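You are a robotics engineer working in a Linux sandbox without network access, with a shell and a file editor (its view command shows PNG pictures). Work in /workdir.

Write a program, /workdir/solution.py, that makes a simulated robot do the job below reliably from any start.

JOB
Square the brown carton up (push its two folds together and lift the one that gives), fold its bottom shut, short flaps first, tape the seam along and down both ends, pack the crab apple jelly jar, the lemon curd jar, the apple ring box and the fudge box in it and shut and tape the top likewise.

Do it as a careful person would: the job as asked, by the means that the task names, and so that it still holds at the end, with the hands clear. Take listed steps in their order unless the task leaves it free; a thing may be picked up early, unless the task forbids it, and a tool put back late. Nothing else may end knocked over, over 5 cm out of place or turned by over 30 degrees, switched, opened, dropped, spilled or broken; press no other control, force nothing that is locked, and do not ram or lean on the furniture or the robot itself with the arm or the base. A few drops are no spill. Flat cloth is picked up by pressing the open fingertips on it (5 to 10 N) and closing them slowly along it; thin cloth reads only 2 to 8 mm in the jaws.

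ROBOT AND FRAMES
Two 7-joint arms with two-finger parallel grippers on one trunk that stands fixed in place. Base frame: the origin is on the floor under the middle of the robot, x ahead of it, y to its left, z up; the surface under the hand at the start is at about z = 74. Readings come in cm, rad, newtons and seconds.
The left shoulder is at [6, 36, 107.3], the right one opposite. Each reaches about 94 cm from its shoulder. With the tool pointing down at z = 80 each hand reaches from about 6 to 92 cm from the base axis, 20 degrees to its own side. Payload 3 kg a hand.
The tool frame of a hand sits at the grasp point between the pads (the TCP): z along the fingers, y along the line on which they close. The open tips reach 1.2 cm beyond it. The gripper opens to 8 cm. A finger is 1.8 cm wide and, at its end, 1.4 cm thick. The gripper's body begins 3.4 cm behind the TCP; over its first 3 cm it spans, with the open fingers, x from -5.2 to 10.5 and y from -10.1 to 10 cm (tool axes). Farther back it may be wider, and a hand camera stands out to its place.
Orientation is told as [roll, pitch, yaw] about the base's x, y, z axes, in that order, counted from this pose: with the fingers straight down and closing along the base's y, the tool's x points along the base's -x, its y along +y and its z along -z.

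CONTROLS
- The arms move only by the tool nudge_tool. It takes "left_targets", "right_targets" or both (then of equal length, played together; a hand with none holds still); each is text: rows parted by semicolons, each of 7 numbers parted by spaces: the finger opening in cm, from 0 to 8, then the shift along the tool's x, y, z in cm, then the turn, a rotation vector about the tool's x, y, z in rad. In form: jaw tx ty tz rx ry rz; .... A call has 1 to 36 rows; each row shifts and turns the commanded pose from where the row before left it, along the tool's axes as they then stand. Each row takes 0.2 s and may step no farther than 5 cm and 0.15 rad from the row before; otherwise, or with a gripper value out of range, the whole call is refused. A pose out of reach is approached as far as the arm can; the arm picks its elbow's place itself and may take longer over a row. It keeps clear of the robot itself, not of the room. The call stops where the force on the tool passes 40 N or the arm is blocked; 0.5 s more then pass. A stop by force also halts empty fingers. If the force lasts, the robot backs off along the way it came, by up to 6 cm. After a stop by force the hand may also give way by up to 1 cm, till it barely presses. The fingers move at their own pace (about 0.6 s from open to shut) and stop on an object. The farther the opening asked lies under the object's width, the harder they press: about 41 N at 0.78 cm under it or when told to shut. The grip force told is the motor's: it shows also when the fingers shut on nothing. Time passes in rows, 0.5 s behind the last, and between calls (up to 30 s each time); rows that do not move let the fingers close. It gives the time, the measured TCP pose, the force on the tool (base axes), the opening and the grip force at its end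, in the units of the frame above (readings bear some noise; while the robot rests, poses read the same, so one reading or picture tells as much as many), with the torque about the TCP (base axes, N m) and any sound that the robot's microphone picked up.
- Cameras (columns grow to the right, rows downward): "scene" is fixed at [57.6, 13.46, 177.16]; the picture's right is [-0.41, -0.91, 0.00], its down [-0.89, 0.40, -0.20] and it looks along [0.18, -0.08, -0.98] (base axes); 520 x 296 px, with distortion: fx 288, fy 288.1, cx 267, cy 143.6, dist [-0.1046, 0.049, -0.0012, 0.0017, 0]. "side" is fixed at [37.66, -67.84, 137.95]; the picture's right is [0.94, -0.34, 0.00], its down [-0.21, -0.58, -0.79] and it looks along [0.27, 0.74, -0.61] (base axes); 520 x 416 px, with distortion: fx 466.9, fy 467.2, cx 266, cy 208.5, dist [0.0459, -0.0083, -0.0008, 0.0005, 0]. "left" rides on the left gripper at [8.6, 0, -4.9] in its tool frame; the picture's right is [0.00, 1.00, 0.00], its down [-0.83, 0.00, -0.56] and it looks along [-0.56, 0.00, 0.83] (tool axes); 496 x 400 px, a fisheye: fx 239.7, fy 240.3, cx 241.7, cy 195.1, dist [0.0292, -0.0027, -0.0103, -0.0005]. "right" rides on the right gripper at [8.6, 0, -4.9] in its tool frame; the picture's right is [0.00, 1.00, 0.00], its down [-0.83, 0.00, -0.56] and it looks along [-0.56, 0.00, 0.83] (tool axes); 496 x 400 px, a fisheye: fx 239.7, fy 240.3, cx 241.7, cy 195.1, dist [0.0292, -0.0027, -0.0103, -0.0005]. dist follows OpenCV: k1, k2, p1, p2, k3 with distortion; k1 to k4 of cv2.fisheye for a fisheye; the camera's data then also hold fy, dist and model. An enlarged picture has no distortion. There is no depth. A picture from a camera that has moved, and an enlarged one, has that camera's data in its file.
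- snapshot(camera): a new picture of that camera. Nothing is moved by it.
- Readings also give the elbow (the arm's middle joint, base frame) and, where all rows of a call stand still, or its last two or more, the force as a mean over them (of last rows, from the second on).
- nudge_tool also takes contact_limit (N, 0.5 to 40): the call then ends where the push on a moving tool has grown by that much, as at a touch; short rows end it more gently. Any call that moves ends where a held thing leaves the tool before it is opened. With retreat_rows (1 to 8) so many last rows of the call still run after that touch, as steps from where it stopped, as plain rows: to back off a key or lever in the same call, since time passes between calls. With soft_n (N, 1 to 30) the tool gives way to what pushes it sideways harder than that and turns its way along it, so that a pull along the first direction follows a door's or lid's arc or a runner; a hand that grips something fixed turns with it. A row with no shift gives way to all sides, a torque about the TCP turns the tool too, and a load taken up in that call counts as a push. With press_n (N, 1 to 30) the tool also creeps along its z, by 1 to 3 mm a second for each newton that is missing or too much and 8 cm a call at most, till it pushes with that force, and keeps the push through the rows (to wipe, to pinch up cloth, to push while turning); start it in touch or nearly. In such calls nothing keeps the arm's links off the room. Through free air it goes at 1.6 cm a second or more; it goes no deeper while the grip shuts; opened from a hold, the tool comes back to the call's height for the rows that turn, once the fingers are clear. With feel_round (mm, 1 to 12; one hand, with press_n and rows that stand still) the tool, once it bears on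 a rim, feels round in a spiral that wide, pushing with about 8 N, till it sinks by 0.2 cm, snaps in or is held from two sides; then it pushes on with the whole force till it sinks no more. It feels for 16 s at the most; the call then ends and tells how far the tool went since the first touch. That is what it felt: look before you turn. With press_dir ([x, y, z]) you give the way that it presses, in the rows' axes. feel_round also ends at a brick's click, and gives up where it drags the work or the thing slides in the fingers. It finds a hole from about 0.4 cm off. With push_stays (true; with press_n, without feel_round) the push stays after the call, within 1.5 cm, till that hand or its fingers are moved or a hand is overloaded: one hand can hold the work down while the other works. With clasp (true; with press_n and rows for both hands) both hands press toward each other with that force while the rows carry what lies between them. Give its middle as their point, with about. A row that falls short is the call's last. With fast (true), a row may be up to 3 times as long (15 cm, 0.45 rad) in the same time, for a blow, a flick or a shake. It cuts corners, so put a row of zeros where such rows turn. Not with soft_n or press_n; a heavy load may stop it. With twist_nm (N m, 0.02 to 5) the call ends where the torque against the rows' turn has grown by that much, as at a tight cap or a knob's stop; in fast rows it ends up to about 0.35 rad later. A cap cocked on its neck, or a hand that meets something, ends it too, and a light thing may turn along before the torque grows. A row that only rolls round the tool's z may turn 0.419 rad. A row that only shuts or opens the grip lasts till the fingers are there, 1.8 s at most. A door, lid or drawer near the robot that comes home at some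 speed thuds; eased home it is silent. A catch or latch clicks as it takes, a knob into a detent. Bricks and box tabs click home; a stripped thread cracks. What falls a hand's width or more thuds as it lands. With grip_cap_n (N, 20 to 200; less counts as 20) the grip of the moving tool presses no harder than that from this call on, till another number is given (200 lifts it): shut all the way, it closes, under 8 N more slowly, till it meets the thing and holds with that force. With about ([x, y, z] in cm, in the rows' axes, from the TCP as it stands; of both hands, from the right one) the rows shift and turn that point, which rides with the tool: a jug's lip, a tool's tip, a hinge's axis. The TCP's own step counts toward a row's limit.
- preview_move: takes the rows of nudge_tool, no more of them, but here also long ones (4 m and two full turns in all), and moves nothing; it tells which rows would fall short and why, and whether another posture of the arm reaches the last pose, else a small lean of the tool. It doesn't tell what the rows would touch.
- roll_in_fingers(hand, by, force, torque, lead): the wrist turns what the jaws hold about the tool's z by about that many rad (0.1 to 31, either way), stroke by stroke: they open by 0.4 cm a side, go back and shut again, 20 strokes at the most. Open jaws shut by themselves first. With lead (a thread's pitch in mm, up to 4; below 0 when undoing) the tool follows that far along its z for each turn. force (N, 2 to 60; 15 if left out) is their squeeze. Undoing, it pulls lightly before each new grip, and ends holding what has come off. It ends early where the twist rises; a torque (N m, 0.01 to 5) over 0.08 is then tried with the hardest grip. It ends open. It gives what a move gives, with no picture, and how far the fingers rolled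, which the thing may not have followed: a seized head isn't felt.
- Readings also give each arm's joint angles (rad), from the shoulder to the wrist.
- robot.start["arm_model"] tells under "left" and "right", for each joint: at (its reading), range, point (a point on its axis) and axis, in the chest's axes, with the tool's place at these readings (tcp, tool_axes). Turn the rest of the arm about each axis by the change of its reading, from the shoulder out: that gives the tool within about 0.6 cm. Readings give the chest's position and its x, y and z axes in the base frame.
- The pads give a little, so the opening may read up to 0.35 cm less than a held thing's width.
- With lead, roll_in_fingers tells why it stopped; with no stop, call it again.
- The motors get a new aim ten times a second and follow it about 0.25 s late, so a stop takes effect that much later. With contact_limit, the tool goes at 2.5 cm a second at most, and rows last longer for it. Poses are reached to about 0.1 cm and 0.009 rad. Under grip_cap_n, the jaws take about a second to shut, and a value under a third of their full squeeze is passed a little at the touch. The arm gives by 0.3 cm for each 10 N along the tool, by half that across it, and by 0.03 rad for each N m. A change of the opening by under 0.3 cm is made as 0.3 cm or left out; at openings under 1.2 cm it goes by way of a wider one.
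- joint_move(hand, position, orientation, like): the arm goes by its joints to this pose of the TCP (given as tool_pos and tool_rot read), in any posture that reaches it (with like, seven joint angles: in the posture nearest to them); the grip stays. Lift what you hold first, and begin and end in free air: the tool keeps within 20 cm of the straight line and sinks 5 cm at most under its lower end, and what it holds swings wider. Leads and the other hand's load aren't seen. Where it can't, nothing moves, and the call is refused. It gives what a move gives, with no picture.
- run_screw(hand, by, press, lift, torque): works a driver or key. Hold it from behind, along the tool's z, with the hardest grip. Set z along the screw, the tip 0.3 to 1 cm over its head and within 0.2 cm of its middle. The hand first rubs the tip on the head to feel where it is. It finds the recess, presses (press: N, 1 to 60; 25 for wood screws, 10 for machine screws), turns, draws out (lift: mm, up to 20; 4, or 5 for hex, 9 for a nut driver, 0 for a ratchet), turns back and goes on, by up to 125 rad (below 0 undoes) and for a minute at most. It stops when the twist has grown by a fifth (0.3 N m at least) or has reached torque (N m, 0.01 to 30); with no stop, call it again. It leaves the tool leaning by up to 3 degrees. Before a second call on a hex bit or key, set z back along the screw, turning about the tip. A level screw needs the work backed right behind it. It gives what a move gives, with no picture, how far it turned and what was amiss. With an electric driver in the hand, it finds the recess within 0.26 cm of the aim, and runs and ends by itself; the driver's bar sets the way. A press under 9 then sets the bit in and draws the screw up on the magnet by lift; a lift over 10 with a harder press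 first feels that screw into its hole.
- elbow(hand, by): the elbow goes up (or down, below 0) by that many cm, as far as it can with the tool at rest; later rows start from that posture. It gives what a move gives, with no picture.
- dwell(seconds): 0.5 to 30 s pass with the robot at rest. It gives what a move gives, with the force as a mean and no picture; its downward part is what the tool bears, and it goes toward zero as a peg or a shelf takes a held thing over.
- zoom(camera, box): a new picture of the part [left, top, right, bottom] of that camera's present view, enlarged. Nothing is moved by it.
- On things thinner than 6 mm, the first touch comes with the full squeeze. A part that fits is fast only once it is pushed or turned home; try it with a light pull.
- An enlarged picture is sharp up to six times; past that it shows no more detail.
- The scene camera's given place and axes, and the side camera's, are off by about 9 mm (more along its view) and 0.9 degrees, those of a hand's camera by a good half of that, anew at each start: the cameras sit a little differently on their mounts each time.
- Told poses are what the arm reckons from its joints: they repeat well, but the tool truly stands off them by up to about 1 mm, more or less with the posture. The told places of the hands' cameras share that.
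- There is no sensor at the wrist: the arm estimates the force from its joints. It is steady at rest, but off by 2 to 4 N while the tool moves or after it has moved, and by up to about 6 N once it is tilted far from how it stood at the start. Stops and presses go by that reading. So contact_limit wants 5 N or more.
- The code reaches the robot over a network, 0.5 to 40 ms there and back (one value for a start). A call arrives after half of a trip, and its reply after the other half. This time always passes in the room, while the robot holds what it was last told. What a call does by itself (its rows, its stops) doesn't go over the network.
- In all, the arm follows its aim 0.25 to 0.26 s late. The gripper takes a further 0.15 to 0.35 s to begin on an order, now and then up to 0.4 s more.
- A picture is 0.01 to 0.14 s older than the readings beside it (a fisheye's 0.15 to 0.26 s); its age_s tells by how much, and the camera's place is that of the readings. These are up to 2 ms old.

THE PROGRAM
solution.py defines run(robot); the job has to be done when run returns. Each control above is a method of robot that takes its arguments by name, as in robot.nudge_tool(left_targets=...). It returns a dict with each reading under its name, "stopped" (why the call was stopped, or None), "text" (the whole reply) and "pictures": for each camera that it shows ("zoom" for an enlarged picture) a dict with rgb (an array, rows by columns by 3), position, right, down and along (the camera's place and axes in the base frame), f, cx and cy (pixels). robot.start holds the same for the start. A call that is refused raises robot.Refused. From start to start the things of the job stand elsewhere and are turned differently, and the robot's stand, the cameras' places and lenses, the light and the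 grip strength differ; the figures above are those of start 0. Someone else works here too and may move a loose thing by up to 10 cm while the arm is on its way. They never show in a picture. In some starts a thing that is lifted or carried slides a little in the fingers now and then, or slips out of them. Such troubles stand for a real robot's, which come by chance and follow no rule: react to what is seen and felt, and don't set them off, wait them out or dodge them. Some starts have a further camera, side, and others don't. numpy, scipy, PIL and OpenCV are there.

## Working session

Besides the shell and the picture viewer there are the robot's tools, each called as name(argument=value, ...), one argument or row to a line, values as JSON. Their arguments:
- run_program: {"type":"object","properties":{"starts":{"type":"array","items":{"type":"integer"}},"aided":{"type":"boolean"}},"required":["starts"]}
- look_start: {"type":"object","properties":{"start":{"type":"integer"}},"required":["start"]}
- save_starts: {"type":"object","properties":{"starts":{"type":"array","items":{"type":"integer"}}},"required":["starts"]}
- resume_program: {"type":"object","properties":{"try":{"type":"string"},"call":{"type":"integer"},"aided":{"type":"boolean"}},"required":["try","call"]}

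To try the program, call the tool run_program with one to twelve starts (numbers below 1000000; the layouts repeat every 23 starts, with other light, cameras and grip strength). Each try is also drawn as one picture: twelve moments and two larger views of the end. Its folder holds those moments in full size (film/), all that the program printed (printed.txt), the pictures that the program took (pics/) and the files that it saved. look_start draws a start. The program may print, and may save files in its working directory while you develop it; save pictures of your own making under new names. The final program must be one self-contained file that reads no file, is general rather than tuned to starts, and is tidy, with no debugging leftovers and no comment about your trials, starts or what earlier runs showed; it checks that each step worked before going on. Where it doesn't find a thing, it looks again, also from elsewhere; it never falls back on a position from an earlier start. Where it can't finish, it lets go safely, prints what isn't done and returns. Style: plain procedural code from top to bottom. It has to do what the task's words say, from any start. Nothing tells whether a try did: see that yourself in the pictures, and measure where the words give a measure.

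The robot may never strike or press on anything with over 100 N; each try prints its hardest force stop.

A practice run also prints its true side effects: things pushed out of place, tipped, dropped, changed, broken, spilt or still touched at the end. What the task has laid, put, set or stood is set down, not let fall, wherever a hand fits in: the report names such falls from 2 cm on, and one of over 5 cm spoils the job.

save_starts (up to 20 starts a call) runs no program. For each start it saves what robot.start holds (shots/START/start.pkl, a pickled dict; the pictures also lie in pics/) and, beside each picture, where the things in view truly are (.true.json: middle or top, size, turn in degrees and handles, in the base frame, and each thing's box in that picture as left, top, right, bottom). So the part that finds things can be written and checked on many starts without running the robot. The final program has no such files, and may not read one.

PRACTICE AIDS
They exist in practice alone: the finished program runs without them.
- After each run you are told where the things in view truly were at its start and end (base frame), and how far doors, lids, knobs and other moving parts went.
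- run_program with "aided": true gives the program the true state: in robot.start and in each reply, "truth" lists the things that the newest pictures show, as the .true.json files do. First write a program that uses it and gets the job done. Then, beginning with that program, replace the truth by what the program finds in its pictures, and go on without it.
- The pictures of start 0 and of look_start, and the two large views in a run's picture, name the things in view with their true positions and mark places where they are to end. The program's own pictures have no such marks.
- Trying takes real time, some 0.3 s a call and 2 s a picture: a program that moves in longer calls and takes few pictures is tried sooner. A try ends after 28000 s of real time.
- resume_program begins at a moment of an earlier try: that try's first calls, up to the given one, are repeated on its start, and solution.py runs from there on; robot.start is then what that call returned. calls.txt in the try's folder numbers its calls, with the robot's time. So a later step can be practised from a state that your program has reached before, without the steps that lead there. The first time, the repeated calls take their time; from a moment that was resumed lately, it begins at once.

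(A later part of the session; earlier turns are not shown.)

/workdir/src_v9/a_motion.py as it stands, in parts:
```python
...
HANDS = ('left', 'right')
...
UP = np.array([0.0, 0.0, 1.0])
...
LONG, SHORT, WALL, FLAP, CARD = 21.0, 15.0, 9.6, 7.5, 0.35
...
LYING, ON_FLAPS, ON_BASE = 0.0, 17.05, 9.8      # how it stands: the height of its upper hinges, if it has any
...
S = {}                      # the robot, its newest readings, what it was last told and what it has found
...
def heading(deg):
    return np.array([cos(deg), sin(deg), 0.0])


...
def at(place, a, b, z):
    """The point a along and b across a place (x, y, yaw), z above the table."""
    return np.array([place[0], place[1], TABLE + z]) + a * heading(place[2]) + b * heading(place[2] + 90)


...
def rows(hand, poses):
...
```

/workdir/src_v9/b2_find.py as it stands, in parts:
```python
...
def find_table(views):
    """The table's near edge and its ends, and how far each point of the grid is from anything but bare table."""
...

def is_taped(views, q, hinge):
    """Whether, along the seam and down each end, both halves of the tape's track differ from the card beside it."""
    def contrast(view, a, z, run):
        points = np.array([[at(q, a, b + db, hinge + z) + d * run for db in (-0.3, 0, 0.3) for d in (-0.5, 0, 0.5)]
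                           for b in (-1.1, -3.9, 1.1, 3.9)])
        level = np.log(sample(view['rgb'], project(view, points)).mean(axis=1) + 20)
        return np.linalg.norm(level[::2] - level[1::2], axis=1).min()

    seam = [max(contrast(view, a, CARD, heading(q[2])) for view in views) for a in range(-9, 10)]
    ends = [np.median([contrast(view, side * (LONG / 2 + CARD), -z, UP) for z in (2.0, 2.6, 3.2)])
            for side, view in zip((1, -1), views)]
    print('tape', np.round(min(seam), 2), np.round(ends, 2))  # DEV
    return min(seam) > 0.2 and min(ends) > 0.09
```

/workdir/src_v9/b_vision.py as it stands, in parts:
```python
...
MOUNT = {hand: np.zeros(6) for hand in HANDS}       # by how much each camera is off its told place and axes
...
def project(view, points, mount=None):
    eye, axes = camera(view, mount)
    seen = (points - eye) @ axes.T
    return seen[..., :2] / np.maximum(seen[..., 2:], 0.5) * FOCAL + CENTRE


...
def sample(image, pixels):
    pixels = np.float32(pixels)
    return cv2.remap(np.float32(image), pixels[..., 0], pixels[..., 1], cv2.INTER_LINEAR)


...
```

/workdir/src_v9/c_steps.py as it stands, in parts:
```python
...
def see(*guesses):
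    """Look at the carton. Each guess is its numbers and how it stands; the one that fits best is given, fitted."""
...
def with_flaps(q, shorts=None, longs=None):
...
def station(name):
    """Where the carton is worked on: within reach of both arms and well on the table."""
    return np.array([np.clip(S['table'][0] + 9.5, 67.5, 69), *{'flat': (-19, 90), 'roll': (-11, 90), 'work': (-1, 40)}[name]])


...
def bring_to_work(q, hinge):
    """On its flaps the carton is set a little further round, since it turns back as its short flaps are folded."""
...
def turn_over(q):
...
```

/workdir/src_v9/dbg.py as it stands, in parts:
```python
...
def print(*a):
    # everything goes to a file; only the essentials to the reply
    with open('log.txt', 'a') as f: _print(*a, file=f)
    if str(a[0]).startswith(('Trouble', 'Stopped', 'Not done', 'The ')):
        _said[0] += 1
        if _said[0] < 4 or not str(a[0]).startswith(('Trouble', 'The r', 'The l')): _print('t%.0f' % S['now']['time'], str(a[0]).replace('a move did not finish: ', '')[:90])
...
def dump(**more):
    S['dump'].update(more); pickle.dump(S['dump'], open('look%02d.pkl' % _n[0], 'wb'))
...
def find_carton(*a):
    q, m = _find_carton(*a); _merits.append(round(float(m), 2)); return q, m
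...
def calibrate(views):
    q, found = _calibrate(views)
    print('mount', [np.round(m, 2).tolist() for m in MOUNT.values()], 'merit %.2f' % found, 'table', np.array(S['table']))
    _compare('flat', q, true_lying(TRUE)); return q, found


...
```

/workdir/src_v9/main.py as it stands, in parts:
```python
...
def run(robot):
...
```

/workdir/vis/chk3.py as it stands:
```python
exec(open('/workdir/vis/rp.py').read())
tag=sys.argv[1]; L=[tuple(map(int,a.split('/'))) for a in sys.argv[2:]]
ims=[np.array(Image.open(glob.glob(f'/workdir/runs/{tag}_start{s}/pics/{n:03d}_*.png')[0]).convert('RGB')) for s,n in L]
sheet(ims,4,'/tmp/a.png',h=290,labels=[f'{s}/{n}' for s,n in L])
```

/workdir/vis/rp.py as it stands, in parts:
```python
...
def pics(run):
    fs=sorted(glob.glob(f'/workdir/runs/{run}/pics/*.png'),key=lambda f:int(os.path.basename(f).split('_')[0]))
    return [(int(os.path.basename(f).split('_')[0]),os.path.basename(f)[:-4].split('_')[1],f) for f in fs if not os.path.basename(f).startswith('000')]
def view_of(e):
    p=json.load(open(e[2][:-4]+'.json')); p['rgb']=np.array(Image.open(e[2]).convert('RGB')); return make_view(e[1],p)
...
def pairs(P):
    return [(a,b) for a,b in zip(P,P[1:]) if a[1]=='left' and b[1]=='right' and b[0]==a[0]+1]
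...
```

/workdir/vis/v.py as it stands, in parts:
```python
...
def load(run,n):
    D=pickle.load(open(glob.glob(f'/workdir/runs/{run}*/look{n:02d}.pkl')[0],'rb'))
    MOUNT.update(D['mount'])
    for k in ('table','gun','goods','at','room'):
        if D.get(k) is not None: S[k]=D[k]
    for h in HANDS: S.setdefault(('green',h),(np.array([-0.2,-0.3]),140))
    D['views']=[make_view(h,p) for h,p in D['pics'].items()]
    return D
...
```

```bash
cd /workdir; sed -n '/^def turn_over/,/^def open_top/p' src/c_steps.py; sed -n '/^def see_carton/,/^def [a-z_]*(/p;/^def see(/,/^def /p' src/c_steps.py; grep -n "^def " src/c_steps.py | cut -d'(' -f1 | sed 's/def //' | tr '\n' ' '; echo; sed -n '235,290p' runs/109_start1093/calls.txt | cut -c1-60 | tr '\n' ';'; ls runs/109_start1093/pics/*.png | xargs -n1 basename | sed 's/.png//;s/_left/L/;s/_right/R/' | sort -n | tail -16 | tr '\n' ' '
```

```text
def turn_over(q):
    for _ in tries('the carton cannot be turned over', 5):
        if not near(q, station('roll'), 3, 10):
            attempt(drag, q, station('roll'), ON_FLAPS)
            q = see_again(ON_FLAPS, [*station('roll'), *q[3:]], q)
        else:
            attempt(roll_over, q, station('roll'), -160, 20, 10.2, 7.3)
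            q, hinge = see((with_flaps(station('roll')), ON_BASE), (q, ON_FLAPS))
            if hinge == ON_BASE:
                return bring_to_work(q, hinge)


# ---------------------------------------------------------------- the flaps

def short_flap_pose(place, hinge, side, angle, radius, off=0.0):
    """The outside of one open finger on a short flap, so far from its hinge; the hand stays between the long flaps."""
    end = [*place[:2], place[2] + 90 - side * 90]
    r = rot(heading(end[2]), -25) @ down(end[2] + 95 + side * 5)
    a = LONG / 2 - radius * sin(angle) + (CARD + off) * cos(angle)
    z = hinge - STEP + radius * cos(angle) + (CARD + off) * sin(angle)
    return at(end, a, -2.0, z) - r @ [-FINGER, np.interp(angle, [90, 100], [5.4, 4.0]), TIP], r


def fold_shorts(q, hinge, most):
    def hands(side, angle):
        return short_flap_pose(q, hinge, side, angle, np.interp(angle, [60, 100], [6.0, 4.3]))

    start = min(q[4], q[6])
    rest()
    travel({h: short_flap_pose(q, hinge, SIDE[h], start, 6.0, 2.0) for h in HANDS}, hinge + FLAP + 5, jaw=8)
    both(hands, np.linspace(start, most, 30), step=0.7)
    wait(12)
    log('shorts down')
    both(hands, np.arange(most, 50, -8), step=1.0)
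    follow({h: [shifted(h, 2 * SIDE[h] * heading(q[2]) + 3 * UP), shifted(h, 3 * SIDE[h] * heading(q[2]) + 9 * UP)] for h in HANDS})


def long_flap_tool(place, side, lean):
    return rot(heading(place[2]), -side * lean) @ down(place[2] - side * 90)


def on_long_edge(place, hinge, side, angle, off, along):
    """The ends of the leaning fingers on a long flap's free edge, which folds it without tipping the carton."""
    r = long_flap_tool(place, side, np.interp(angle, [10, 40], [25, 35]))
    edge = at(place, along, side * (SHORT / 2 - FLAP * sin(angle) + CARD * cos(angle)), hinge + FLAP * cos(angle) + CARD * sin(angle))
    return edge + 0.2 * r[:, 0] - (TIP + off) * r[:, 2], r


def on_long_face(place, hinge, side, angle, radius, off, along, lean=35):
    r = long_flap_tool(place, side, lean)
    normal = side * heading(place[2] + 90) * cos(angle) + UP * sin(angle)
    spot = at(place, along, side * (SHORT / 2 - radius * sin(angle)), hinge + radius * cos(angle))
    return spot + (CARD + off + FINGER * abs(r[:, 0] @ normal)) * normal - TIP * r[:, 2], r


def fold_long(hand, q, hinge):
    side = SIDE[hand]
    start, along = min(q[6 - side], 40), 2.0 if side > 0 else 0.0
    travel({hand: on_long_edge(q, hinge, side, start, 2.0, along)}, hinge + FLAP + 5, jaw=4)
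    go(hand, *[on_long_edge(q, hinge, side, angle, -0.1, along) for angle in np.arange(start, 43, 2)],
       *[on_long_face(q, hinge, side, angle, np.interp(angle, [50, 90], [6.3, 4.2]), np.interp(angle, [60, 90], [0, -0.55]), along)
         for angle in range(50, 91, 4)], step=0.6)


def fold_longs(q, hinge):
    """One hand holds both short flaps down until the first long flap lies on them."""
    def hold(z):
        r = rot(heading(q[2]), 12) @ down(q[2] + 90)
        return at(q, 0, -3.1, hinge + z + FINGER * sin(12)) - TIP * r[:, 2], r

    rest()
    travel({'right': hold(5.5)}, hinge + FLAP + 5, jaw=8)
    go('right', hold(-0.15), step=0.6)
    log('held')
    fold_long('left', q, hinge)
    log('left long')
    go('right', hold(2), hold(9), step=1.5)
    fold_long('right', q, hinge)
    wait(10)
    log('right long')
    follow({h: [shifted(h, 7 * UP)] for h in HANDS}, step=1.0)


def shut(q, hinge):
    """Fold the upper flaps in, the short ones first. They spring back part of the way until they are taped."""
    for _ in tries('the flaps do not stay folded', 6):
        if min(q[4], q[6]) < 45:
            attempt(fold_shorts, q, hinge, 120 if hinge == ON_FLAPS else 108)
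            q = see_again(hinge, with_flaps(q, shorts=60), q)
        else:
            attempt(fold_longs, q, hinge)
            q = see_again(hinge, with_flaps(q, 88, 45), q)
            if min(q[5], q[7]) > 28 and min(q[4], q[6]) > 78:
                return q


def flap_root(place, hinge, long, side):
    """The middle of a flap's hinge, and the yaw in which the flap opens."""
    yaw = place[2] + (90 if long else 0) + (0 if side > 0 else 180)
    return at([*place[:2], yaw], (SHORT if long else LONG) / 2, 0, hinge if long else hinge - STEP), yaw


def inside_flap(place, long, side, angle, off=0.0):
    """A fingertip on the inner face of a flap that is opened outward by an angle."""
    root, yaw = flap_root(place, ON_BASE, long, side)
    out = heading(yaw)
    r = rot(np.cross(UP, out), np.interp(angle, [10, 70], [20, 0] if long else [0, -15] if side > 0 else [20, -15])) @ down(yaw + 180)
    normal = UP * sin(angle) - out * cos(angle)
    return root + 5.5 * (out * sin(angle) + UP * cos(angle)) + (off + FINGER * abs(r[:, 0] @ normal)) * normal - TIP * r[:, 2], r


def splay(q, long):
    def hands(side, angle):
        return inside_flap(q, long, side, angle)

    travel({h: inside_flap(q, long, SIDE[h], 0, 1.2) for h in HANDS}, ON_BASE + FLAP + 4, jaw=4)
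    both(hands, np.arange(0, 126, 5), step=0.8)
    wait(3)
    both(hands, np.arange(125, 50, -10), step=1.2)
    follow({h: [shifted(h, 7 * UP)] for h in HANDS})


def outside_flap(place, long, side, angle, off=0.0):
    """The side of the shut fingers against the edge of a flap that hangs outward, or their tip on its outer face."""
    root, yaw = flap_root(place, ON_BASE, long, side)
    out, along = heading(yaw), heading(yaw + 90)
    lean = np.interp(angle, [-35, 25], [0, 35 if long else 12])
    swing = np.interp(angle, [-50, -10], [15, 0]) * np.sign(along @ (root - shoulder('left' if side > 0 else 'right')))
    r = rot(along, lean) @ rot(out, swing) @ down(yaw + 180)
    radial, normal = UP * cos(angle) - out * sin(angle), UP * sin(angle) + out * cos(angle)
    sunk = r[:, 2] if angle + lean < 0 else -radial
    return root + FLAP * radial + CARD * normal + 1.7 * sunk + (FINGER + off) * r[:, 0] - TIP * r[:, 2], r


def raise_flaps(q, long):
    def hands(side, angle):
        return outside_flap(q, long, side, angle)

    start, most = min(q[4 + long], q[6 + long]), 14 if long else 12
    travel({h: outside_flap(q, long, SIDE[h], start, 1.2) for h in HANDS}, ON_BASE + FLAP + 4, jaw=0)
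    both(hands, np.linspace(start, most, 21), step=0.8)
    both(hands, np.linspace(most, -25, 5), step=1.2)
    follow({h: [shifted(h, 5 * UP)] for h in HANDS})


def open_top(q):
def see(*guesses):
    """Look at the carton. Each guess is its numbers and how it stands; the one that fits best is given, fitted."""
    for higher in tries('the carton is not to be made out'):
        if higher:
            views = look_round(3 * higher)
            middle = densest(views, [coloured(v, 'brown') & over_table(v, 6) for v in views], 6, 16)[0]
            fits = [(*find_carton(views, [*middle, q[2] + turn, *q[3:]], hinge), hinge)
                    for q, hinge in guesses for turn in (0, -45, 45)]
            q, _, hinge = max(fits, key=lambda fit: fit[1])
            guesses = [(q, hinge), *guesses]
        top = max(top_of(*guess) for guess in guesses)
        travel(eyes(guesses[0][0], top), top + 7)
        S['views'] = look()
        q, merit, hinge = max(((*find_carton(S['views'], *guess), guess[1]) for guess in guesses), key=lambda fit: fit[1])
        if merit > 0.33:
            S['carton'] = q
            return q, hinge


def see_again(hinge, *guesses):
3:top_of 7:eyes 14:see 33:see_again 37:with_flaps 46:near 50:station 57:survey 70:leaning 74:room_for 83:best_grip 110:pick 140:carry 164:put_back 175:zone 179:park 198:clear_table 205:pack 224:drag 241:carry_by_flap 257:open_up 296:square_up 309:clasp_pose 316:roll_over 338:bring_to_work 348:stand_up 357:turn_over 371:short_flap_pose 380:fold_shorts 394:long_flap_tool 398:on_long_edge 405:on_long_face 412:fold_long 421:fold_longs 440:shut 453:flap_root 459:inside_flap 468:splay 479:outside_flap 491:raise_flaps 502:open_top 513:raise_top 539:gun_grip 543:see_gun 554:hub_in_hand 564:check_grip 571:take_gun 584:lay_gun_back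 593:end_grip 606:right_gun 636:fetch_gun 655:return_gun 681:gun_pose 691:on_seam 699:touch_down 709:hold_down 725:tack 740:lay_strip 783:tape 797:seal 
235 542.5 s nudge_tool;236 546.5 s nudge_tool;237 547.5 s dwell;238 547.5 s snapshot;239 547.6 s snapshot;240 552.1 s nudge_tool;241 556.6 s nudge_tool;242 559.3 s nudge_tool;243 563.9 s nudge_tool;244 565.4 s nudge_tool;245 566.9 s nudge_tool;246 574.7 s nudge_tool;247 576.4 s nudge_tool;248 578.5 s nudge_tool;249 583.3 s nudge_tool;250 587.2 s nudge_tool;251 588.2 s dwell;252 588.2 s snapshot;253 588.3 s snapshot;254 592.1 s nudge_tool;255 593.3 s joint_move;256 594.5 s joint_move;257 598.2 s nudge_tool;258 600.8 s nudge_tool;259 605.3 s nudge_tool;260 606.9 s nudge_tool;261 608.4 s nudge_tool;262 616.2 s nudge_tool;263 618.0 s nudge_tool;264 619.9 s nudge_tool;265 624.6 s nudge_tool;266 628.6 s nudge_tool;267 629.6 s dwell;268 629.6 s snapshot;269 629.7 s snapshot;270 633.3 s nudge_tool;271 637.2 s nudge_tool;272 639.7 s nudge_tool;273 644.3 s nudge_tool;274 645.8 s nudge_tool;275 647.4 s nudge_tool;276 655.1 s nudge_tool;277 656.9 s nudge_tool;278 658.9 s nudge_tool;279 663.7 s nudge_tool;280 667.6 s nudge_tool;281 668.6 s dwell;282 668.7 s snapshot;283 668.8 s snapshot;284 670.7 s nudge_tool;285 672.0 s nudge_tool;286 673.1 s nudge_tool;287 674.5 s nudge_tool;288 677.4 s nudge_tool;289 680.3 s joint_move;290 682.2 s joint_move;201L 212R 221L 247L 253L 254R 262L 263R 280L 281R 295L 296R 312L 313R 328L 329R 
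```

```bash
cd /workdir && sed -n '33,56p;224,256p;309,356p' src/c_steps.py; sed -n '/^def tries/,/^def /p;/^def attempt/,/^def /p' src/a_motion.py | head -40; sed -n '222,236p' runs/109_start1093/calls.txt | cut -c1-60 | tr '\n' ';'; cd vis; python3 chk3.py 109 1093/253 1093/254 1093/262 1093/263 1093/280 1093/281 1093/295 1093/296 1093/312 1093/313 1093/328 1093/329
```

```text
def see_again(hinge, *guesses):
    return see(*[(guess, hinge) for guess in guesses])[0]


def with_flaps(q, shorts=None, longs=None):
    q = np.array([*q, 0, 0, 0, 0, 0][:8], float)
    if shorts is not None:
        q[[4, 6]] = shorts
    if longs is not None:
        q[[5, 7]] = longs
    return q


def near(place, goal, distance, turn):
    return math.dist(place[:2], goal[:2]) < distance and abs(place[2] - goal[2]) < turn


def station(name):
    """Where the carton is worked on: within reach of both arms and well on the table."""
    return np.array([np.clip(S['table'][0] + 9.5, 67.5, 69), *{'flat': (-19, 90), 'roll': (-11, 90), 'work': (-1, 40)}[name]])


# ---------------------------------------------------------------- the goods

def drag(place, goal, hinge):
    """Slide the shut or flat carton to another place with the fingertips of both hands on its top; on a full one they press harder."""
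    def hands(side, q):
        lean = 20 if side < 0 and hinge else 0
        r = rot(heading(q[2] + 90), -lean) @ down(q[2] + 90 + side * 90)
        return at(q[:3], side * half, 0, top + FINGER * sin(lean) + q[3]) - TIP * r[:, 2], r

    place = place[:3]
    top, half = {LYING: (0.95, 14), ON_FLAPS: (hinge + 0.45, 9), ON_BASE: (hinge + 0.05, 9)}[hinge]
    travel({h: hands(SIDE[h], [*place, 9.0]) for h in HANDS}, top + 12, jaw=7)
    approach({h: [hands(SIDE[h], [*place, 2.0])] for h in HANDS})
    both(hands, [[*place, 0.3], [*place, -0.25]], step=0.6)
    log('pressing')
    both(hands, [[*(place + (goal - place) * t), -0.25] for t in np.linspace(0, 1, 9)], step=1.2, turn=0.06)
    both(hands, [[*goal, 1.0], [*goal, 6.0]], step=2)


def carry_by_flap(place, goal, hinge):
    """Slide the open carton to another place by one of its upright long flaps."""
    def hold(q, z):
        return at(q, 0, -SHORT / 2 - CARD / 2, hinge + FLAP + z), down(q[2])

    place = place[:3]
    rest()
    travel({'right': hold(place, 3)}, hinge + FLAP + 5, jaw=4)
    approach({'right': [hold(place, -1.5)]})
    go('right', jaw=0, grip_cap_n=20)
    go('right', *[hold(place + (goal - place) * t, -1.3) for t in np.linspace(0, 1, 7)], step=1.0, turn=0.06)
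    go('right', hold(goal, -1.5))
    go('right', jaw=4)
    go('right', hold(goal, 5))


def clasp_pose(place, side, height, roll, apart):
    """Fingertips toward an end wall; the hand is rolled about the carton's length and its wrist is kept off the table."""
    along, lean = heading(place[2]), -12 * cos(roll)
    r = rot(along, roll) @ frame(-side * along, np.cross(-side * along, UP)) @ rot([0, 1, 0], lean)
    return at(place, side * (LONG / 2 + CARD + apart + FINGER * abs(sin(lean))), 0, height) - TIP * r[:, 2], r


def roll_over(place, goal, first, last, start, end):
    """Clasp the end walls at a height, roll the hands from first to last, and set the carton down with the clasp at the end height."""
    def hands(side, q):
        return clasp_pose(q[0], side, *q[1:])

    place, free, squeeze = place[:3], 19.0, -0.7
    rest(swing=0.1)
    travel({h: hands(SIDE[h], (place, free, -90, 4)) for h in HANDS}, 30, jaw=5)
    both(hands, [(place, free, roll, 4) for roll in np.linspace(-90, first, 4)])
    approach({h: [hands(SIDE[h], (place, start + 1, first, 3)), hands(SIDE[h], (place, start, first, 1))] for h in HANDS})
    both(hands, [(place, start, first, squeeze)], step=0.4)
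    log('clasped')
    if (force('left') - force('right')) @ heading(place[2]) < 12:
        raise Failed('the carton is not between the hands')
    both(hands, [(place, 16.5, first, squeeze)], step=1.5)
    both(hands, [(place + (goal - place) * t, 16.5, first + (last - first) * t, squeeze) for t in np.linspace(0, 1, 37)[1:]], turn=0.1)
    log('rolled')
    both(hands, [(goal, end + 1, last, squeeze)], step=1.5)
    both(hands, [(goal, end, last, squeeze), (goal, end, last, 0.6)], step=0.35)
    both(hands, [(goal, end + 0.5, last, 3), (goal, free, last, 4)] + [(goal, free, roll, 4) for roll in np.linspace(last, -90, 5)])


def bring_to_work(q, hinge):
    """On its flaps the carton is set a little further round, since it turns back as its short flaps are folded."""
    goal = station('work') + [0, 0, 3 if hinge == ON_FLAPS else 0]
    for _ in tries('the carton cannot be moved to where it is worked on'):
        attempt(carry_by_flap, q, goal, hinge)
        q = see_again(hinge, [*goal, *q[3:]], q)
        if near(q, goal, 2, 7):
            return q


def stand_up(q):
    """Stand the carton on its top flaps, so that its bottom is up."""
    for _ in tries('the carton cannot be stood up'):
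        attempt(roll_over, q, station('roll') + [2, 0, 0], -30, 60, 10.0, ON_FLAPS - WALL / 2)
        q, hinge = see((with_flaps(station('roll')), ON_FLAPS), (q, LYING))
        if hinge == ON_FLAPS:
            return bring_to_work(q, hinge)


def attempt(action, *arguments):
    """Tell whether an action ran to its end; if not, the hands back off."""
    try:
        action(*arguments)
    except Failed as trouble:
        print('Trouble: %s' % trouble)
        back_off()
        return False
    return True


def tries(failure, count=3):
def tries(failure, count=3):
    yield from range(count)
    raise Failed(failure)


222 499.4 s snapshot;223 499.5 s snapshot;224 503.8 s nudge_tool;225 507.9 s joint_move;226 511.7 s joint_move;227 516.2 s nudge_tool;228 518.8 s nudge_tool;229 523.3 s nudge_tool;230 524.9 s nudge_tool;231 526.4 s nudge_tool;232 534.1 s nudge_tool;233 535.9 s nudge_tool;234 537.8 s nudge_tool;235 542.5 s nudge_tool;236 546.5 s nudge_tool;
```

View /tmp/a.png

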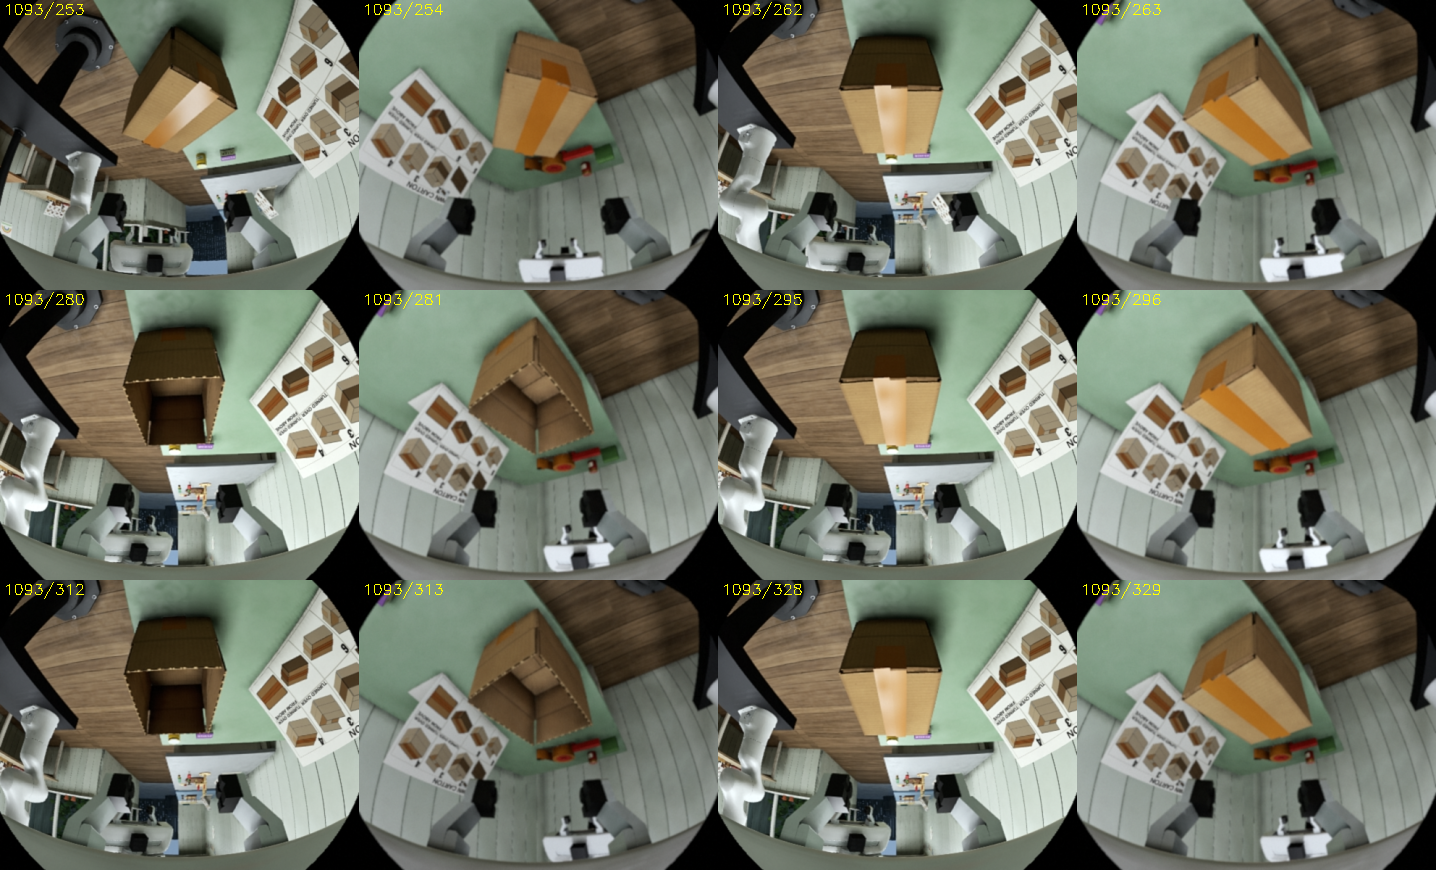

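```bash
cd /workdir/vis && cat > flip.py <<'E'
exec(open('/workdir/vis/rp.py').read())
from multiprocessing import Pool
def one(run):
  try:
    for k in [k for k in S if isinstance(k,tuple)]: del S[k]
    P=pics(run)
    for h in HANDS: MOUNT[h]=np.zeros(6)
    views=[view_of(e) for e in P[:6]]; find_table(views); calibrate(views); find_table(views)
    out=[]
    for a,b in pairs(P):
        if a[0]<200: continue
        e=json.load(open(a[2][:-4]+'.json'))['position']
        out.append((a,b,e))
    # the pairs taken for the roll station
    ref=[np.array(json.load(open(f'/workdir/runs/109_start1093/pics/{n}_left.json'))['position']) for n in (262,280)]
    sel=[(a,b) for a,b,e in out if min(np.linalg.norm(np.array(e)-r) for r in ref)<2.5]
    return run,dict(mount=dict(MOUNT),table=S['table'],state={k:S[k] for k in S if isinstance(k,tuple)},sel=sel)
  except Exception as x: return run,None
runs=[os.path.basename(d) for t in ('109','103','098') for d in sorted(glob.glob(f'/workdir/runs/{t}_start*')) if not d.endswith('103_start264')]
with Pool(2) as p: R={r:v for r,v in p.map(one,runs) if v}
pickle.dump(R,open('/tmp/flip.pkl','wb'))
print({r[-4:]:[a[0] for a,b in v['sel']] for r,v in R.items()})
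E
time python3 flip.py 2>&1 | tail -3
cat > flip2.py <<'E'
exec(open('/workdir/vis/rp.py').read())
from multiprocessing import Pool
R=pickle.load(open('/tmp/flip.pkl','rb'))
def seam(views,q,hinge):
    def contrast(view, a, z, run):
        points = np.array([[at(q, a, b + db, hinge + z) + d * run for db in (-0.3, 0, 0.3) for d in (-0.5, 0, 0.5)] for b in (-1.1, -3.9, 1.1, 3.9)])
        level = np.log(sample(view['rgb'], project(view, points)).mean(axis=1) + 20)
        return np.linalg.norm(level[::2] - level[1::2], axis=1).min()
    return [max(contrast(view, a, CARD, heading(q[2])) for view in views) for a in range(-9, 10)]
def one(run):
    D=R[run]; MOUNT.update(D['mount']); S['table']=D['table']; S.update(D['state']); rows=[]
    for a,b in D['sel']:
        views=[view_of(a),view_of(b)]
        qb,mb=find_carton(views,with_flaps(station('roll')),ON_BASE)
        qf,mf=find_carton(views,with_flaps(station('roll'),90,89),ON_FLAPS)
        s=seam(views,qf,ON_FLAPS); s2=seam(views,qb,ON_FLAPS)
        rows.append('%d: open %.2f shut %.2f (%s) seam %.2f/%.2f'%(a[0],mb,mf,' '.join('%d'%x for x in qf[4:]),min(s),np.median(s)))
    return run[-4:]+'  '+' | '.join(rows)
with Pool(2) as p: print('\n'.join(p.map(one,list(R))))
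E
time python3 flip2.py
```

```text
{'1033': [262, 280], '1049': [247, 265], '1066': [264, 282], '1093': [262, 280, 295, 312, 328], 't264': [261, 279], 't254': [264, 282], 't255': [270, 287], 't256': [265, 283], 't257': [515, 531], 't258': [283, 300], 't259': [262, 280], 't260': [303, 320, 335, 353], 't261': [262, 280], 't262': [264, 282], 't263': [317, 335], 't265': [284, 302], 't236': [260, 278], 't237': [268, 286], 't238': [260, 278], 't239': [269, 286], 't240': [248, 266], 't241': [321, 338], 't242': [284, 301], 't243': [260, 278], 't244': [259, 277], 't245': [304, 322], 't246': [246, 264]}
1033  262: open 0.36 shut 0.58 (89 86 89 86) seam 0.75/0.81 | 280: open 0.59 shut 0.57 (90 93 89 90) seam 0.07/0.27
1049  247: open 0.33 shut 0.56 (89 87 89 86) seam 0.77/0.84 | 265: open 0.56 shut 0.52 (90 92 89 90) seam 0.15/0.27
1066  264: open 0.40 shut 0.59 (89 86 89 85) seam 0.75/0.82 | 282: open 0.62 shut 0.60 (89 92 89 91) seam 0.13/0.27
1093  262: open 0.28 shut 0.50 (89 88 89 88) seam 0.77/0.83 | 280: open 0.48 shut 0.49 (89 94 90 91) seam 0.10/0.29 | 295: open 0.30 shut 0.51 (89 87 89 87) seam 0.76/0.83 | 312: open 0.48 shut 0.50 (90 92 89 93) seam 0.15/0.27 | 328: open 0.30 shut 0.51 (89 87 89 87) seam 0.75/0.83
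t264  261: open 0.34 shut 0.56 (89 87 89 87) seam 0.73/0.79 | 279: open 0.55 shut 0.52 (89 92 90 91) seam 0.13/0.27
t254  264: open 0.35 shut 0.57 (89 88 89 86) seam 0.79/0.85 | 282: open 0.57 shut 0.56 (89 93 90 92) seam 0.17/0.28
t255  270: open 0.36 shut 0.59 (89 87 89 86) seam 0.74/0.83 | 287: open 0.59 shut 0.56 (89 92 89 91) seam 0.15/0.29
t256  265: open 0.34 shut 0.57 (89 87 89 87) seam 0.76/0.82 | 283: open 0.59 shut 0.54 (89 92 89 91) seam 0.21/0.29
t257  515: open 0.35 shut 0.56 (89 87 89 87) seam 0.75/0.82 | 531: open 0.56 shut 0.51 (90 92 90 92) seam 0.20/0.31
t258  283: open 0.34 shut 0.57 (89 88 89 87) seam 0.67/0.80 | 300: open 0.59 shut 0.53 (89 93 89 91) seam 0.16/0.26
t259  262: open 0.39 shut 0.59 (89 86 89 85) seam 0.77/0.81 | 280: open 0.60 shut 0.56 (90 92 89 91) seam 0.18/0.31
t260  303: open 0.33 shut 0.53 (89 89 89 88) seam 0.75/0.81 | 320: open 0.50 shut 0.50 (89 94 90 91) seam 0.17/0.27 | 335: open 0.34 shut 0.51 (89 88 89 87) seam 0.75/0.81 | 353: open 0.51 shut 0.51 (90 92 89 93) seam 0.14/0.31
t261  262: open 0.36 shut 0.60 (89 87 89 86) seam 0.74/0.82 | 280: open 0.62 shut 0.57 (90 92 89 91) seam 0.11/0.23
t262  264: open 0.36 shut 0.58 (89 88 90 89) seam 0.75/0.82 | 282: open 0.56 shut 0.57 (89 93 90 91) seam 0.11/0.28
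t263  317: open 0.34 shut 0.59 (89 88 89 88) seam 0.75/0.80 | 335: open 0.59 shut 0.56 (89 93 90 92) seam 0.13/0.27
t265  284: open 0.39 shut 0.60 (89 87 89 87) seam 0.76/0.83 | 302: open 0.63 shut 0.59 (89 93 89 91) seam 0.13/0.21
t236  260: open 0.38 shut 0.58 (89 88 89 87) seam 0.74/0.83 | 278: open 0.57 shut 0.56 (89 93 89 91) seam 0.16/0.34
t237  268: open 0.31 shut 0.53 (89 88 89 87) seam 0.71/0.80 | 286: open 0.53 shut 0.50 (89 93 89 92) seam 0.08/0.26
t238  260: open 0.34 shut 0.54 (89 88 89 86) seam 0.77/0.81 | 278: open 0.58 shut 0.59 (90 92 89 91) seam 0.09/0.29
t239  269: open 0.36 shut 0.62 (89 87 89 87) seam 0.75/0.82 | 286: open 0.64 shut 0.58 (89 93 89 91) seam 0.18/0.29
t240  248: open 0.36 shut 0.60 (89 88 89 87) seam 0.73/0.80 | 266: open 0.60 shut 0.55 (89 94 90 92) seam 0.14/0.26
t241  321: open 0.34 shut 0.51 (89 87 89 87) seam 0.73/0.80 | 338: open 0.51 shut 0.50 (89 94 90 91) seam 0.13/0.27
t242  284: open 0.32 shut 0.58 (89 88 90 88) seam 0.79/0.83 | 301: open 0.60 shut 0.57 (89 92 89 91) seam 0.12/0.25
t243  260: open 0.36 shut 0.50 (89 86 89 86) seam 0.78/0.82 | 278: open 0.55 shut 0.53 (89 93 89 91) seam 0.16/0.33
t244  259: open 0.36 shut 0.55 (89 87 89 87) seam 0.78/0.83 | 277: open 0.60 shut 0.57 (90 93 89 91) seam 0.13/0.23
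t245  304: open 0.36 shut 0.59 (89 88 89 87) seam 0.75/0.81 | 322: open 0.60 shut 0.57 (89 93 90 91) seam 0.10/0.24
t246  246: open 0.35 shut 0.58 (89 87 89 86) seam 0.78/0.84 | 264: open 0.55 shut 0.54 (89 93 89 91) seam 0.13/0.26
real	0m29.735s
user	0m51.845s
sys	0m1.093s

real	0m29.993s
user	0m54.560s
sys	0m0.572s
```

```bash
cd /workdir && python3 - <<'E'
p='src/b2_find.py'; s=open(p).read()
old=s[s.index("def is_taped(views, q, hinge):"):]
new='''def tape_contrast(view, q, a, z, run):
    """By how much both halves of the tape's track differ from the card beside it, at a place along the seam and a height."""
    points = np.array([[at(q, a, b + db, z) + d * run for db in (-0.3, 0, 0.3) for d in (-0.5, 0, 0.5)]
                       for b in (-1.1, -3.9, 1.1, 3.9)])
    level = np.log(sample(view['rgb'], project(view, points)).mean(axis=1) + 20)
    return np.linalg.norm(level[::2] - level[1::2], axis=1).min()


def seam_contrasts(views, q, hinge):
    return [max(tape_contrast(view, q, a, hinge + CARD, heading(q[2])) for view in views) for a in range(-9, 10)]


def is_taped(views, q, hinge):
    """Whether tape shows all along the seam and down each end."""
    ends = [np.median([tape_contrast(view, q, side * (LONG / 2 + CARD), hinge - z, UP) for z in (2.0, 2.6, 3.2)])
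            for side, view in zip((1, -1), views)]
    print('tape', np.round(min(seam_contrasts(views, q, hinge)), 2), np.round(ends, 2))  # DEV
    return min(seam_contrasts(views, q, hinge)) > 0.2 and min(ends) > 0.09
'''
open(p,'w').write(s.replace(old,new))
p='src/c_steps.py'; s=open(p).read()
old='''            q, hinge = see((with_flaps(station('roll')), ON_BASE), (q, ON_FLAPS))
            if hinge == ON_BASE:
                return bring_to_work(q, hinge)
'''
new='''            q = see((with_flaps(station('roll')), ON_BASE), (q, ON_FLAPS))[0]
            if np.median(seam_contrasts(S['views'], q, ON_FLAPS)) < 0.55:
                return bring_to_work(find_carton(S['views'], with_flaps(q, 0, 0), ON_BASE)[0], ON_BASE)
            q = with_flaps(q, 90, 90)
'''
assert old in s; s=s.replace(old,new)
s=s.replace('''def turn_over(q):
''','''def turn_over(q):
    """Either way up the carton has the same outline; it is the right way up once its taped seam no longer shows on top."""
''')
open(p,'w').write(s)
E
sed -n '/^def open_top/,/^# ----/p;/^def square_up/,/^def clasp/p;/^def pack/,/^# ---/p;/^def seal/,$p' src/c_steps.py
cd vis; cat > cnt.py <<'E'
exec(open('/workdir/vis/rp.py').read())
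for t in ('088','097','098','103','109'):
  s=''
  for d in sorted(glob.glob(f'/workdir/runs/{t}_start*')):
    r=os.path.basename(d); n=open(d+'/printed.txt').read().count('Trouble')
    s+=' %s:%d%s'%(r.split('start')[1],len(pairs(pics(r))),'T'*n)
  print(t,s)
E
python3 cnt.py
```

```text
def pack(name, q):
    """The hand is longer than the carton leaves room for, so it goes down only until its body is at the end wall's top."""
    hand = GOODS[name]['hand']
    for _ in tries('the %s does not get into the carton' % name, 5):
        rest()
        if math.dist(S['at'][name][:2], shoulder(hand)[:2]) > EASY_REACH + 1.5:
            park(name, [other for other in GOODS if other != name])
        spot, yaw = at(q, *GOODS[name]['spot'], 0), q[2] - 90 * SIDE[hand]
        if not attempt(carry, name, spot[:2], [yaw], 15, 2 * CARD, ON_BASE - STEP - BODY):
            put_back(hand)
        travel({hand: (spot + 25 * UP, down(yaw))}, 25)
        views = look(hand)
        q = see_again(ON_BASE, q)
        if is_packed(name, views, q):
            return q


# ---------------------------------------------------------------- squaring and moving the carton
def square_up(q):
    q = see_again(LYING, q)
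    for _ in tries('the carton does not open', 5):
        if q[3] < 20 and not near(q, station('flat'), 3, 6):
            attempt(drag, q, station('flat'), LYING)
            q = see_again(LYING, [*station('flat'), FLAT], q)
        else:
            attempt(open_up, q)
            q = see_again(LYING, [*at(q, SHORT / 2 * cos(q[3]), 0, 0)[:2], q[2], 88], q)
            if abs(q[3] - 90) < 9:
                return q


def clasp_pose(place, side, height, roll, apart):
def open_top(q):
    """Bend the top flaps far out, since the hands are wider than the carton."""
    for _ in tries('the top flaps do not stay open'):
        for long in (0, 1):
            if max(q[4 + long], q[6 + long]) > -55:
                attempt(splay, q, long)
        q = see_again(ON_BASE, with_flaps(q, -71, -71), q)
        if max(q[4:]) < -55:
            return q


def raise_top(q):
    for _ in tries('the top flaps do not stay up'):
        for long in (0, 1):
            if min(q[4 + long], q[6 + long]) < -22:
                attempt(raise_flaps, q, long)
        q = see_again(ON_BASE, with_flaps(q, -11, -11), q)
        if min(q[4:]) > -22:
            return q


# ---------------------------------------------------------------- the tape
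def seal(q, hinge):
    S['whole'] = False
    for _ in tries('the tape does not run along the seam and down both ends', 8):
        if not near(q, station('work'), 1.6, 3):
            attempt(drag, q, station('work'), hinge)
            q = see_again(hinge, [*station('work'), *q[3:]], q)
        attempt(tape, q, hinge)
        returned = attempt(return_gun, hinge)
        rest('left')
        q = see_again(hinge, with_flaps(S['carton'], 90, 90), S['carton'])
        if S['whole'] and min(q[4:]) > 80 and is_taped(S['views'], q, hinge):
            return q
        if not returned:
            raise Failed('the tape gun is not at hand')
        if min(q[5], q[7]) < 28:
            q = shut(q, hinge)
088  200:25 201:23 202:24 203:24T 204:34TTTT 205:23 206:24T 207:26T 208:23 209:3TTTTTT 210:23 211:26TTT
097  224:23 225:23 226:23 227:25 228:25T 229:24 230:23 231:23 232:23 233:27T 234:25 235:23T
098  236:24 237:23 238:23 239:23 240:23 241:24T 242:24T 243:22 244:23 245:24T 246:23
103  254:23 255:23 256:23 257:39TT 258:23T 259:23 260:25TT 261:23 262:23 263:24T 264:0 265:25
109  1033:24T 1049:23 1066:23 1093:16 264:26TTT
```

```bash
cd /workdir/vis; cat > cnt2.py <<'E'
exec(open('/workdir/vis/rp.py').read())
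for r in ('103_start254','103_start265','097_start234','097_start229','098_start236','088_start200','088_start202','098_start243'):
    P=pairs(pics(r)); n=[a[0] for a,b in P]
    print(r[-3:],n[3],np.diff(n[3:]).tolist())
E
python3 cnt2.py; cd ..; ls runs/103_start265/pics/*.png | xargs -n1 basename | sed 's/.png//;s/_left/L/;s/_right/R/' | sort -n | sed -n 10,40p | tr '\n' ' '; grep -h "see\b\|^see" runs/102_start247/log.txt | head -30 | cut -c1-170
```

```text
254 79 [11, 19, 19, 16, 14, 20, 77, 9, 18, 15, 15, 22, 22, 22, 22, 13, 12, 18, 74]
265 82 [11, 19, 18, 16, 14, 20, 18, 77, 9, 18, 15, 15, 22, 22, 22, 22, 12, 12, 18, 10, 72]
234 79 [11, 19, 19, 16, 13, 20, 74, 9, 18, 15, 17, 15, 15, 22, 22, 22, 22, 13, 12, 18, 72]
229 63 [11, 20, 19, 16, 14, 20, 76, 9, 18, 15, 15, 22, 22, 22, 22, 13, 12, 18, 10, 72]
236 78 [11, 19, 19, 16, 13, 20, 75, 9, 18, 15, 15, 22, 22, 22, 22, 13, 8, 12, 18, 72]
200 63 [11, 20, 18, 16, 14, 20, 64, 59, 58, 9, 18, 14, 15, 22, 22, 22, 21, 13, 12, 18, 60]
202 78 [11, 19, 19, 16, 14, 20, 64, 62, 10, 17, 15, 15, 22, 22, 22, 22, 12, 12, 18, 61]
243 78 [11, 19, 19, 16, 13, 20, 84, 18, 15, 15, 22, 22, 22, 22, 13, 12, 18, 75]
014R 018R 033R 048L 051L 067L 082L 083R 093L 094R 112L 113R 130L 131R 146L 147R 160L 161R 180L 181R 198L 199R 207L 212L 222L 232R 242L 269L 275L 276R 284L 
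```

```bash
cd /workdir; head -c 1500 runs/102_start247/log.txt; echo; grep -n "def \|log(" src/dbg.py | head -40; cd vis; cat > mar.py <<'E'
exec(open('/workdir/vis/rp.py').read())
from multiprocessing import Pool
R=pickle.load(open('/tmp/flip.pkl','rb'))
def one(run):
    D=R[run]; MOUNT.update(D['mount']); S['table']=D['table']; S.update(D['state'])
    P=pairs(pics(run)); n=[a[0] for a,b in P]; d=np.diff(n); s=run[-4:]
    k=[i for i in range(4,len(d)) if d[i]>55]
    if len(k)!=2: return s
    for i,hinge in ((k[0],ON_FLAPS),(k[1],ON_BASE)):
        for j in ((i-1,i) if run.endswith('265') else (i,)):
            views=[view_of(e) for e in P[j]]
            q,m=find_carton(views,with_flaps(station('work'),88,45),hinge)
            s+=' | %d %.2f %s'%(n[j],m,' '.join('%d'%x for x in q[4:]))
    return s
with Pool(2) as p: print('\n'.join(p.map(one,[r for r in R if not r.endswith('1093')][:18])))
E
python3 mar.py
```

```text
mount [[0.46, 0.4, 0.09, 0.72, -0.25, -0.22], [0.09, -0.07, -0.77, -0.61, 0.24, 0.26]] merit 0.61 table [ 58. -72.  62.]
look 3 t12 flat [75.4, -10.5, 102.6, 2.0] err [0.1, -0.1, 0.5, 0.0]  
look 3 t12 gun [70.7, 35.9, -1.4] err [0.1, -0.0, 1.6]  
look 3 t12 crab apple jelly jar [84.2, 19.5, 0.0] err [0.1, 0.2, 0.0]  
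look 3 t12 lemon curd jar [74.6, -34.9, 0.0] err [0.0, -0.2, 0.0]  
look 3 t12 apple ring box [74.2, 24.1, 1.4] err [0.0, 0.1, -0.6]  
look 3 t12 fudge box [91.7, -31.3, -45.9] err [0.3, -0.2, -4.9]  
park apple ring box [74. 52.] 1.2
look 4 t24 apple ring box [74.3, 23.8, 1.5] err [0.1, -0.2, -0.5]  
shut on apple ring box 4.0 lean 0 yaw 1 t28 l F[2, 0, 0] d[-0.03, 0.03, 0.03] g3.94 r F[2, 2, -2] d[0.05, 0.08, -0.01] g8.00 
picked apple ring box t29 l F[-1, 0, 1] d[-0.01, 0.01, 0.01] g3.94 r F[2, 1, -1] d[0.07, 0.08, -0.02] g8.00 
put apple ring box None [-0.05 -0.04  0.11] t36 l F[-1, 0, 4] d[-0.05, -0.04, 0.01] g3.94 r F[3, 2, -1] d[0.03, 0.02, -0.01] g8.00 
park lemon curd jar [ 75. -50.] 1.3
look 5 t45 lemon curd jar [74.5, -34.9, -0.0] err [-0.1, -0.2, 0.0]  
shut on lemon curd jar 5.0 lean 0 yaw 11 t50 l F[-1, 3, 1] d[-0.08, -0.06, 0.05] g5.02 r F[1, 2, -1] d[0.04, 0.07, 0.01] g4.90 
picked lemon curd jar t51 l F[1, 2, 1] d[-0.06, -0.06, 0.04] g5.02 r F[2, 1, -4] d[0.06, 0.04, -0.07] g4.90 
put lemon curd jar None [0.05 0.06 0.1 ] t57 l F[0, -1, 2] d[-0.08, -0.06, 0.05] g5.02 r F[1, 1, -1] d[0.05, 0.06, 0.0] g4.90 
park crab apple jelly jar [63. 49.] -0.4
6:def print(*a):
12:def _note_truth(r):
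16:def look(*hands):
20:        def dwell(s, **k): return real.dwell(**k)
21:        def snapshot(s, camera): R[camera] = real.snapshot(camera=camera); return R[camera]
33:def dump(**more):
40:def call(control, **k):
55:def heard():
58:def log(tag):
60:def true_lying(T):
67:def true_upright(T, guess, hinge):
82:def _compare(tag, q, t, extra='', **more):
86:def find_carton(*a):
88:def see(*guesses):
94:def locate(name, views):
101:def calibrate(views):
107:def restore(run, n):
114:def gun_state(q=None, hinge=0):
127:def glog(tag, q, hinge):
135:def true_gun(g):
139:    def res(w):
144:def gun_text(gun):
1033 | 177 0.65 88 51 87 51 | 471 0.69 88 38 89 39
1049 | 162 0.63 88 52 86 49 | 427 0.69 88 39 88 39
1066 | 179 0.67 87 51 86 52 | 443 0.68 88 38 88 39
t264 | 176 0.64 88 52 86 51 | 532 0.59 88 39 88 40
t254 | 178 0.65 88 52 87 52 | 443 0.68 89 39 89 39
t255 | 175 0.68 88 52 87 51 | 449 0.68 89 39 88 39
t256 | 178 0.67 87 51 87 51 | 444 0.68 89 39 88 39
t257 | 304 0.65 87 51 86 51 | 697 0.67 86 38 85 38
t258 | 197 0.64 88 52 87 50 | 461 0.65 89 38 89 39
t259 | 176 0.66 87 51 87 51 | 441 0.70 87 38 88 40
t260 | 219 0.61 88 52 87 52 | 512 0.63 88 39 89 39
t261 | 177 0.68 87 51 86 51 | 441 0.69 88 38 88 39
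t262 | 177 0.63 87 52 87 51 | 443 0.65 88 39 88 39
t263
t265 | 180 0.66 87 51 76 51 | 198 0.67 87 51 82 52 | 462 0.70 88 38 87 39 | 472 0.70 88 38 88 39
t236 | 176 0.63 88 52 88 48 | 447 0.66 88 39 89 39
t237 | 176 0.62 88 52 87 52 | 449 0.64 89 38 89 39
t238 | 177 0.65 88 51 88 52 | 439 0.64 88 38 89 40
```

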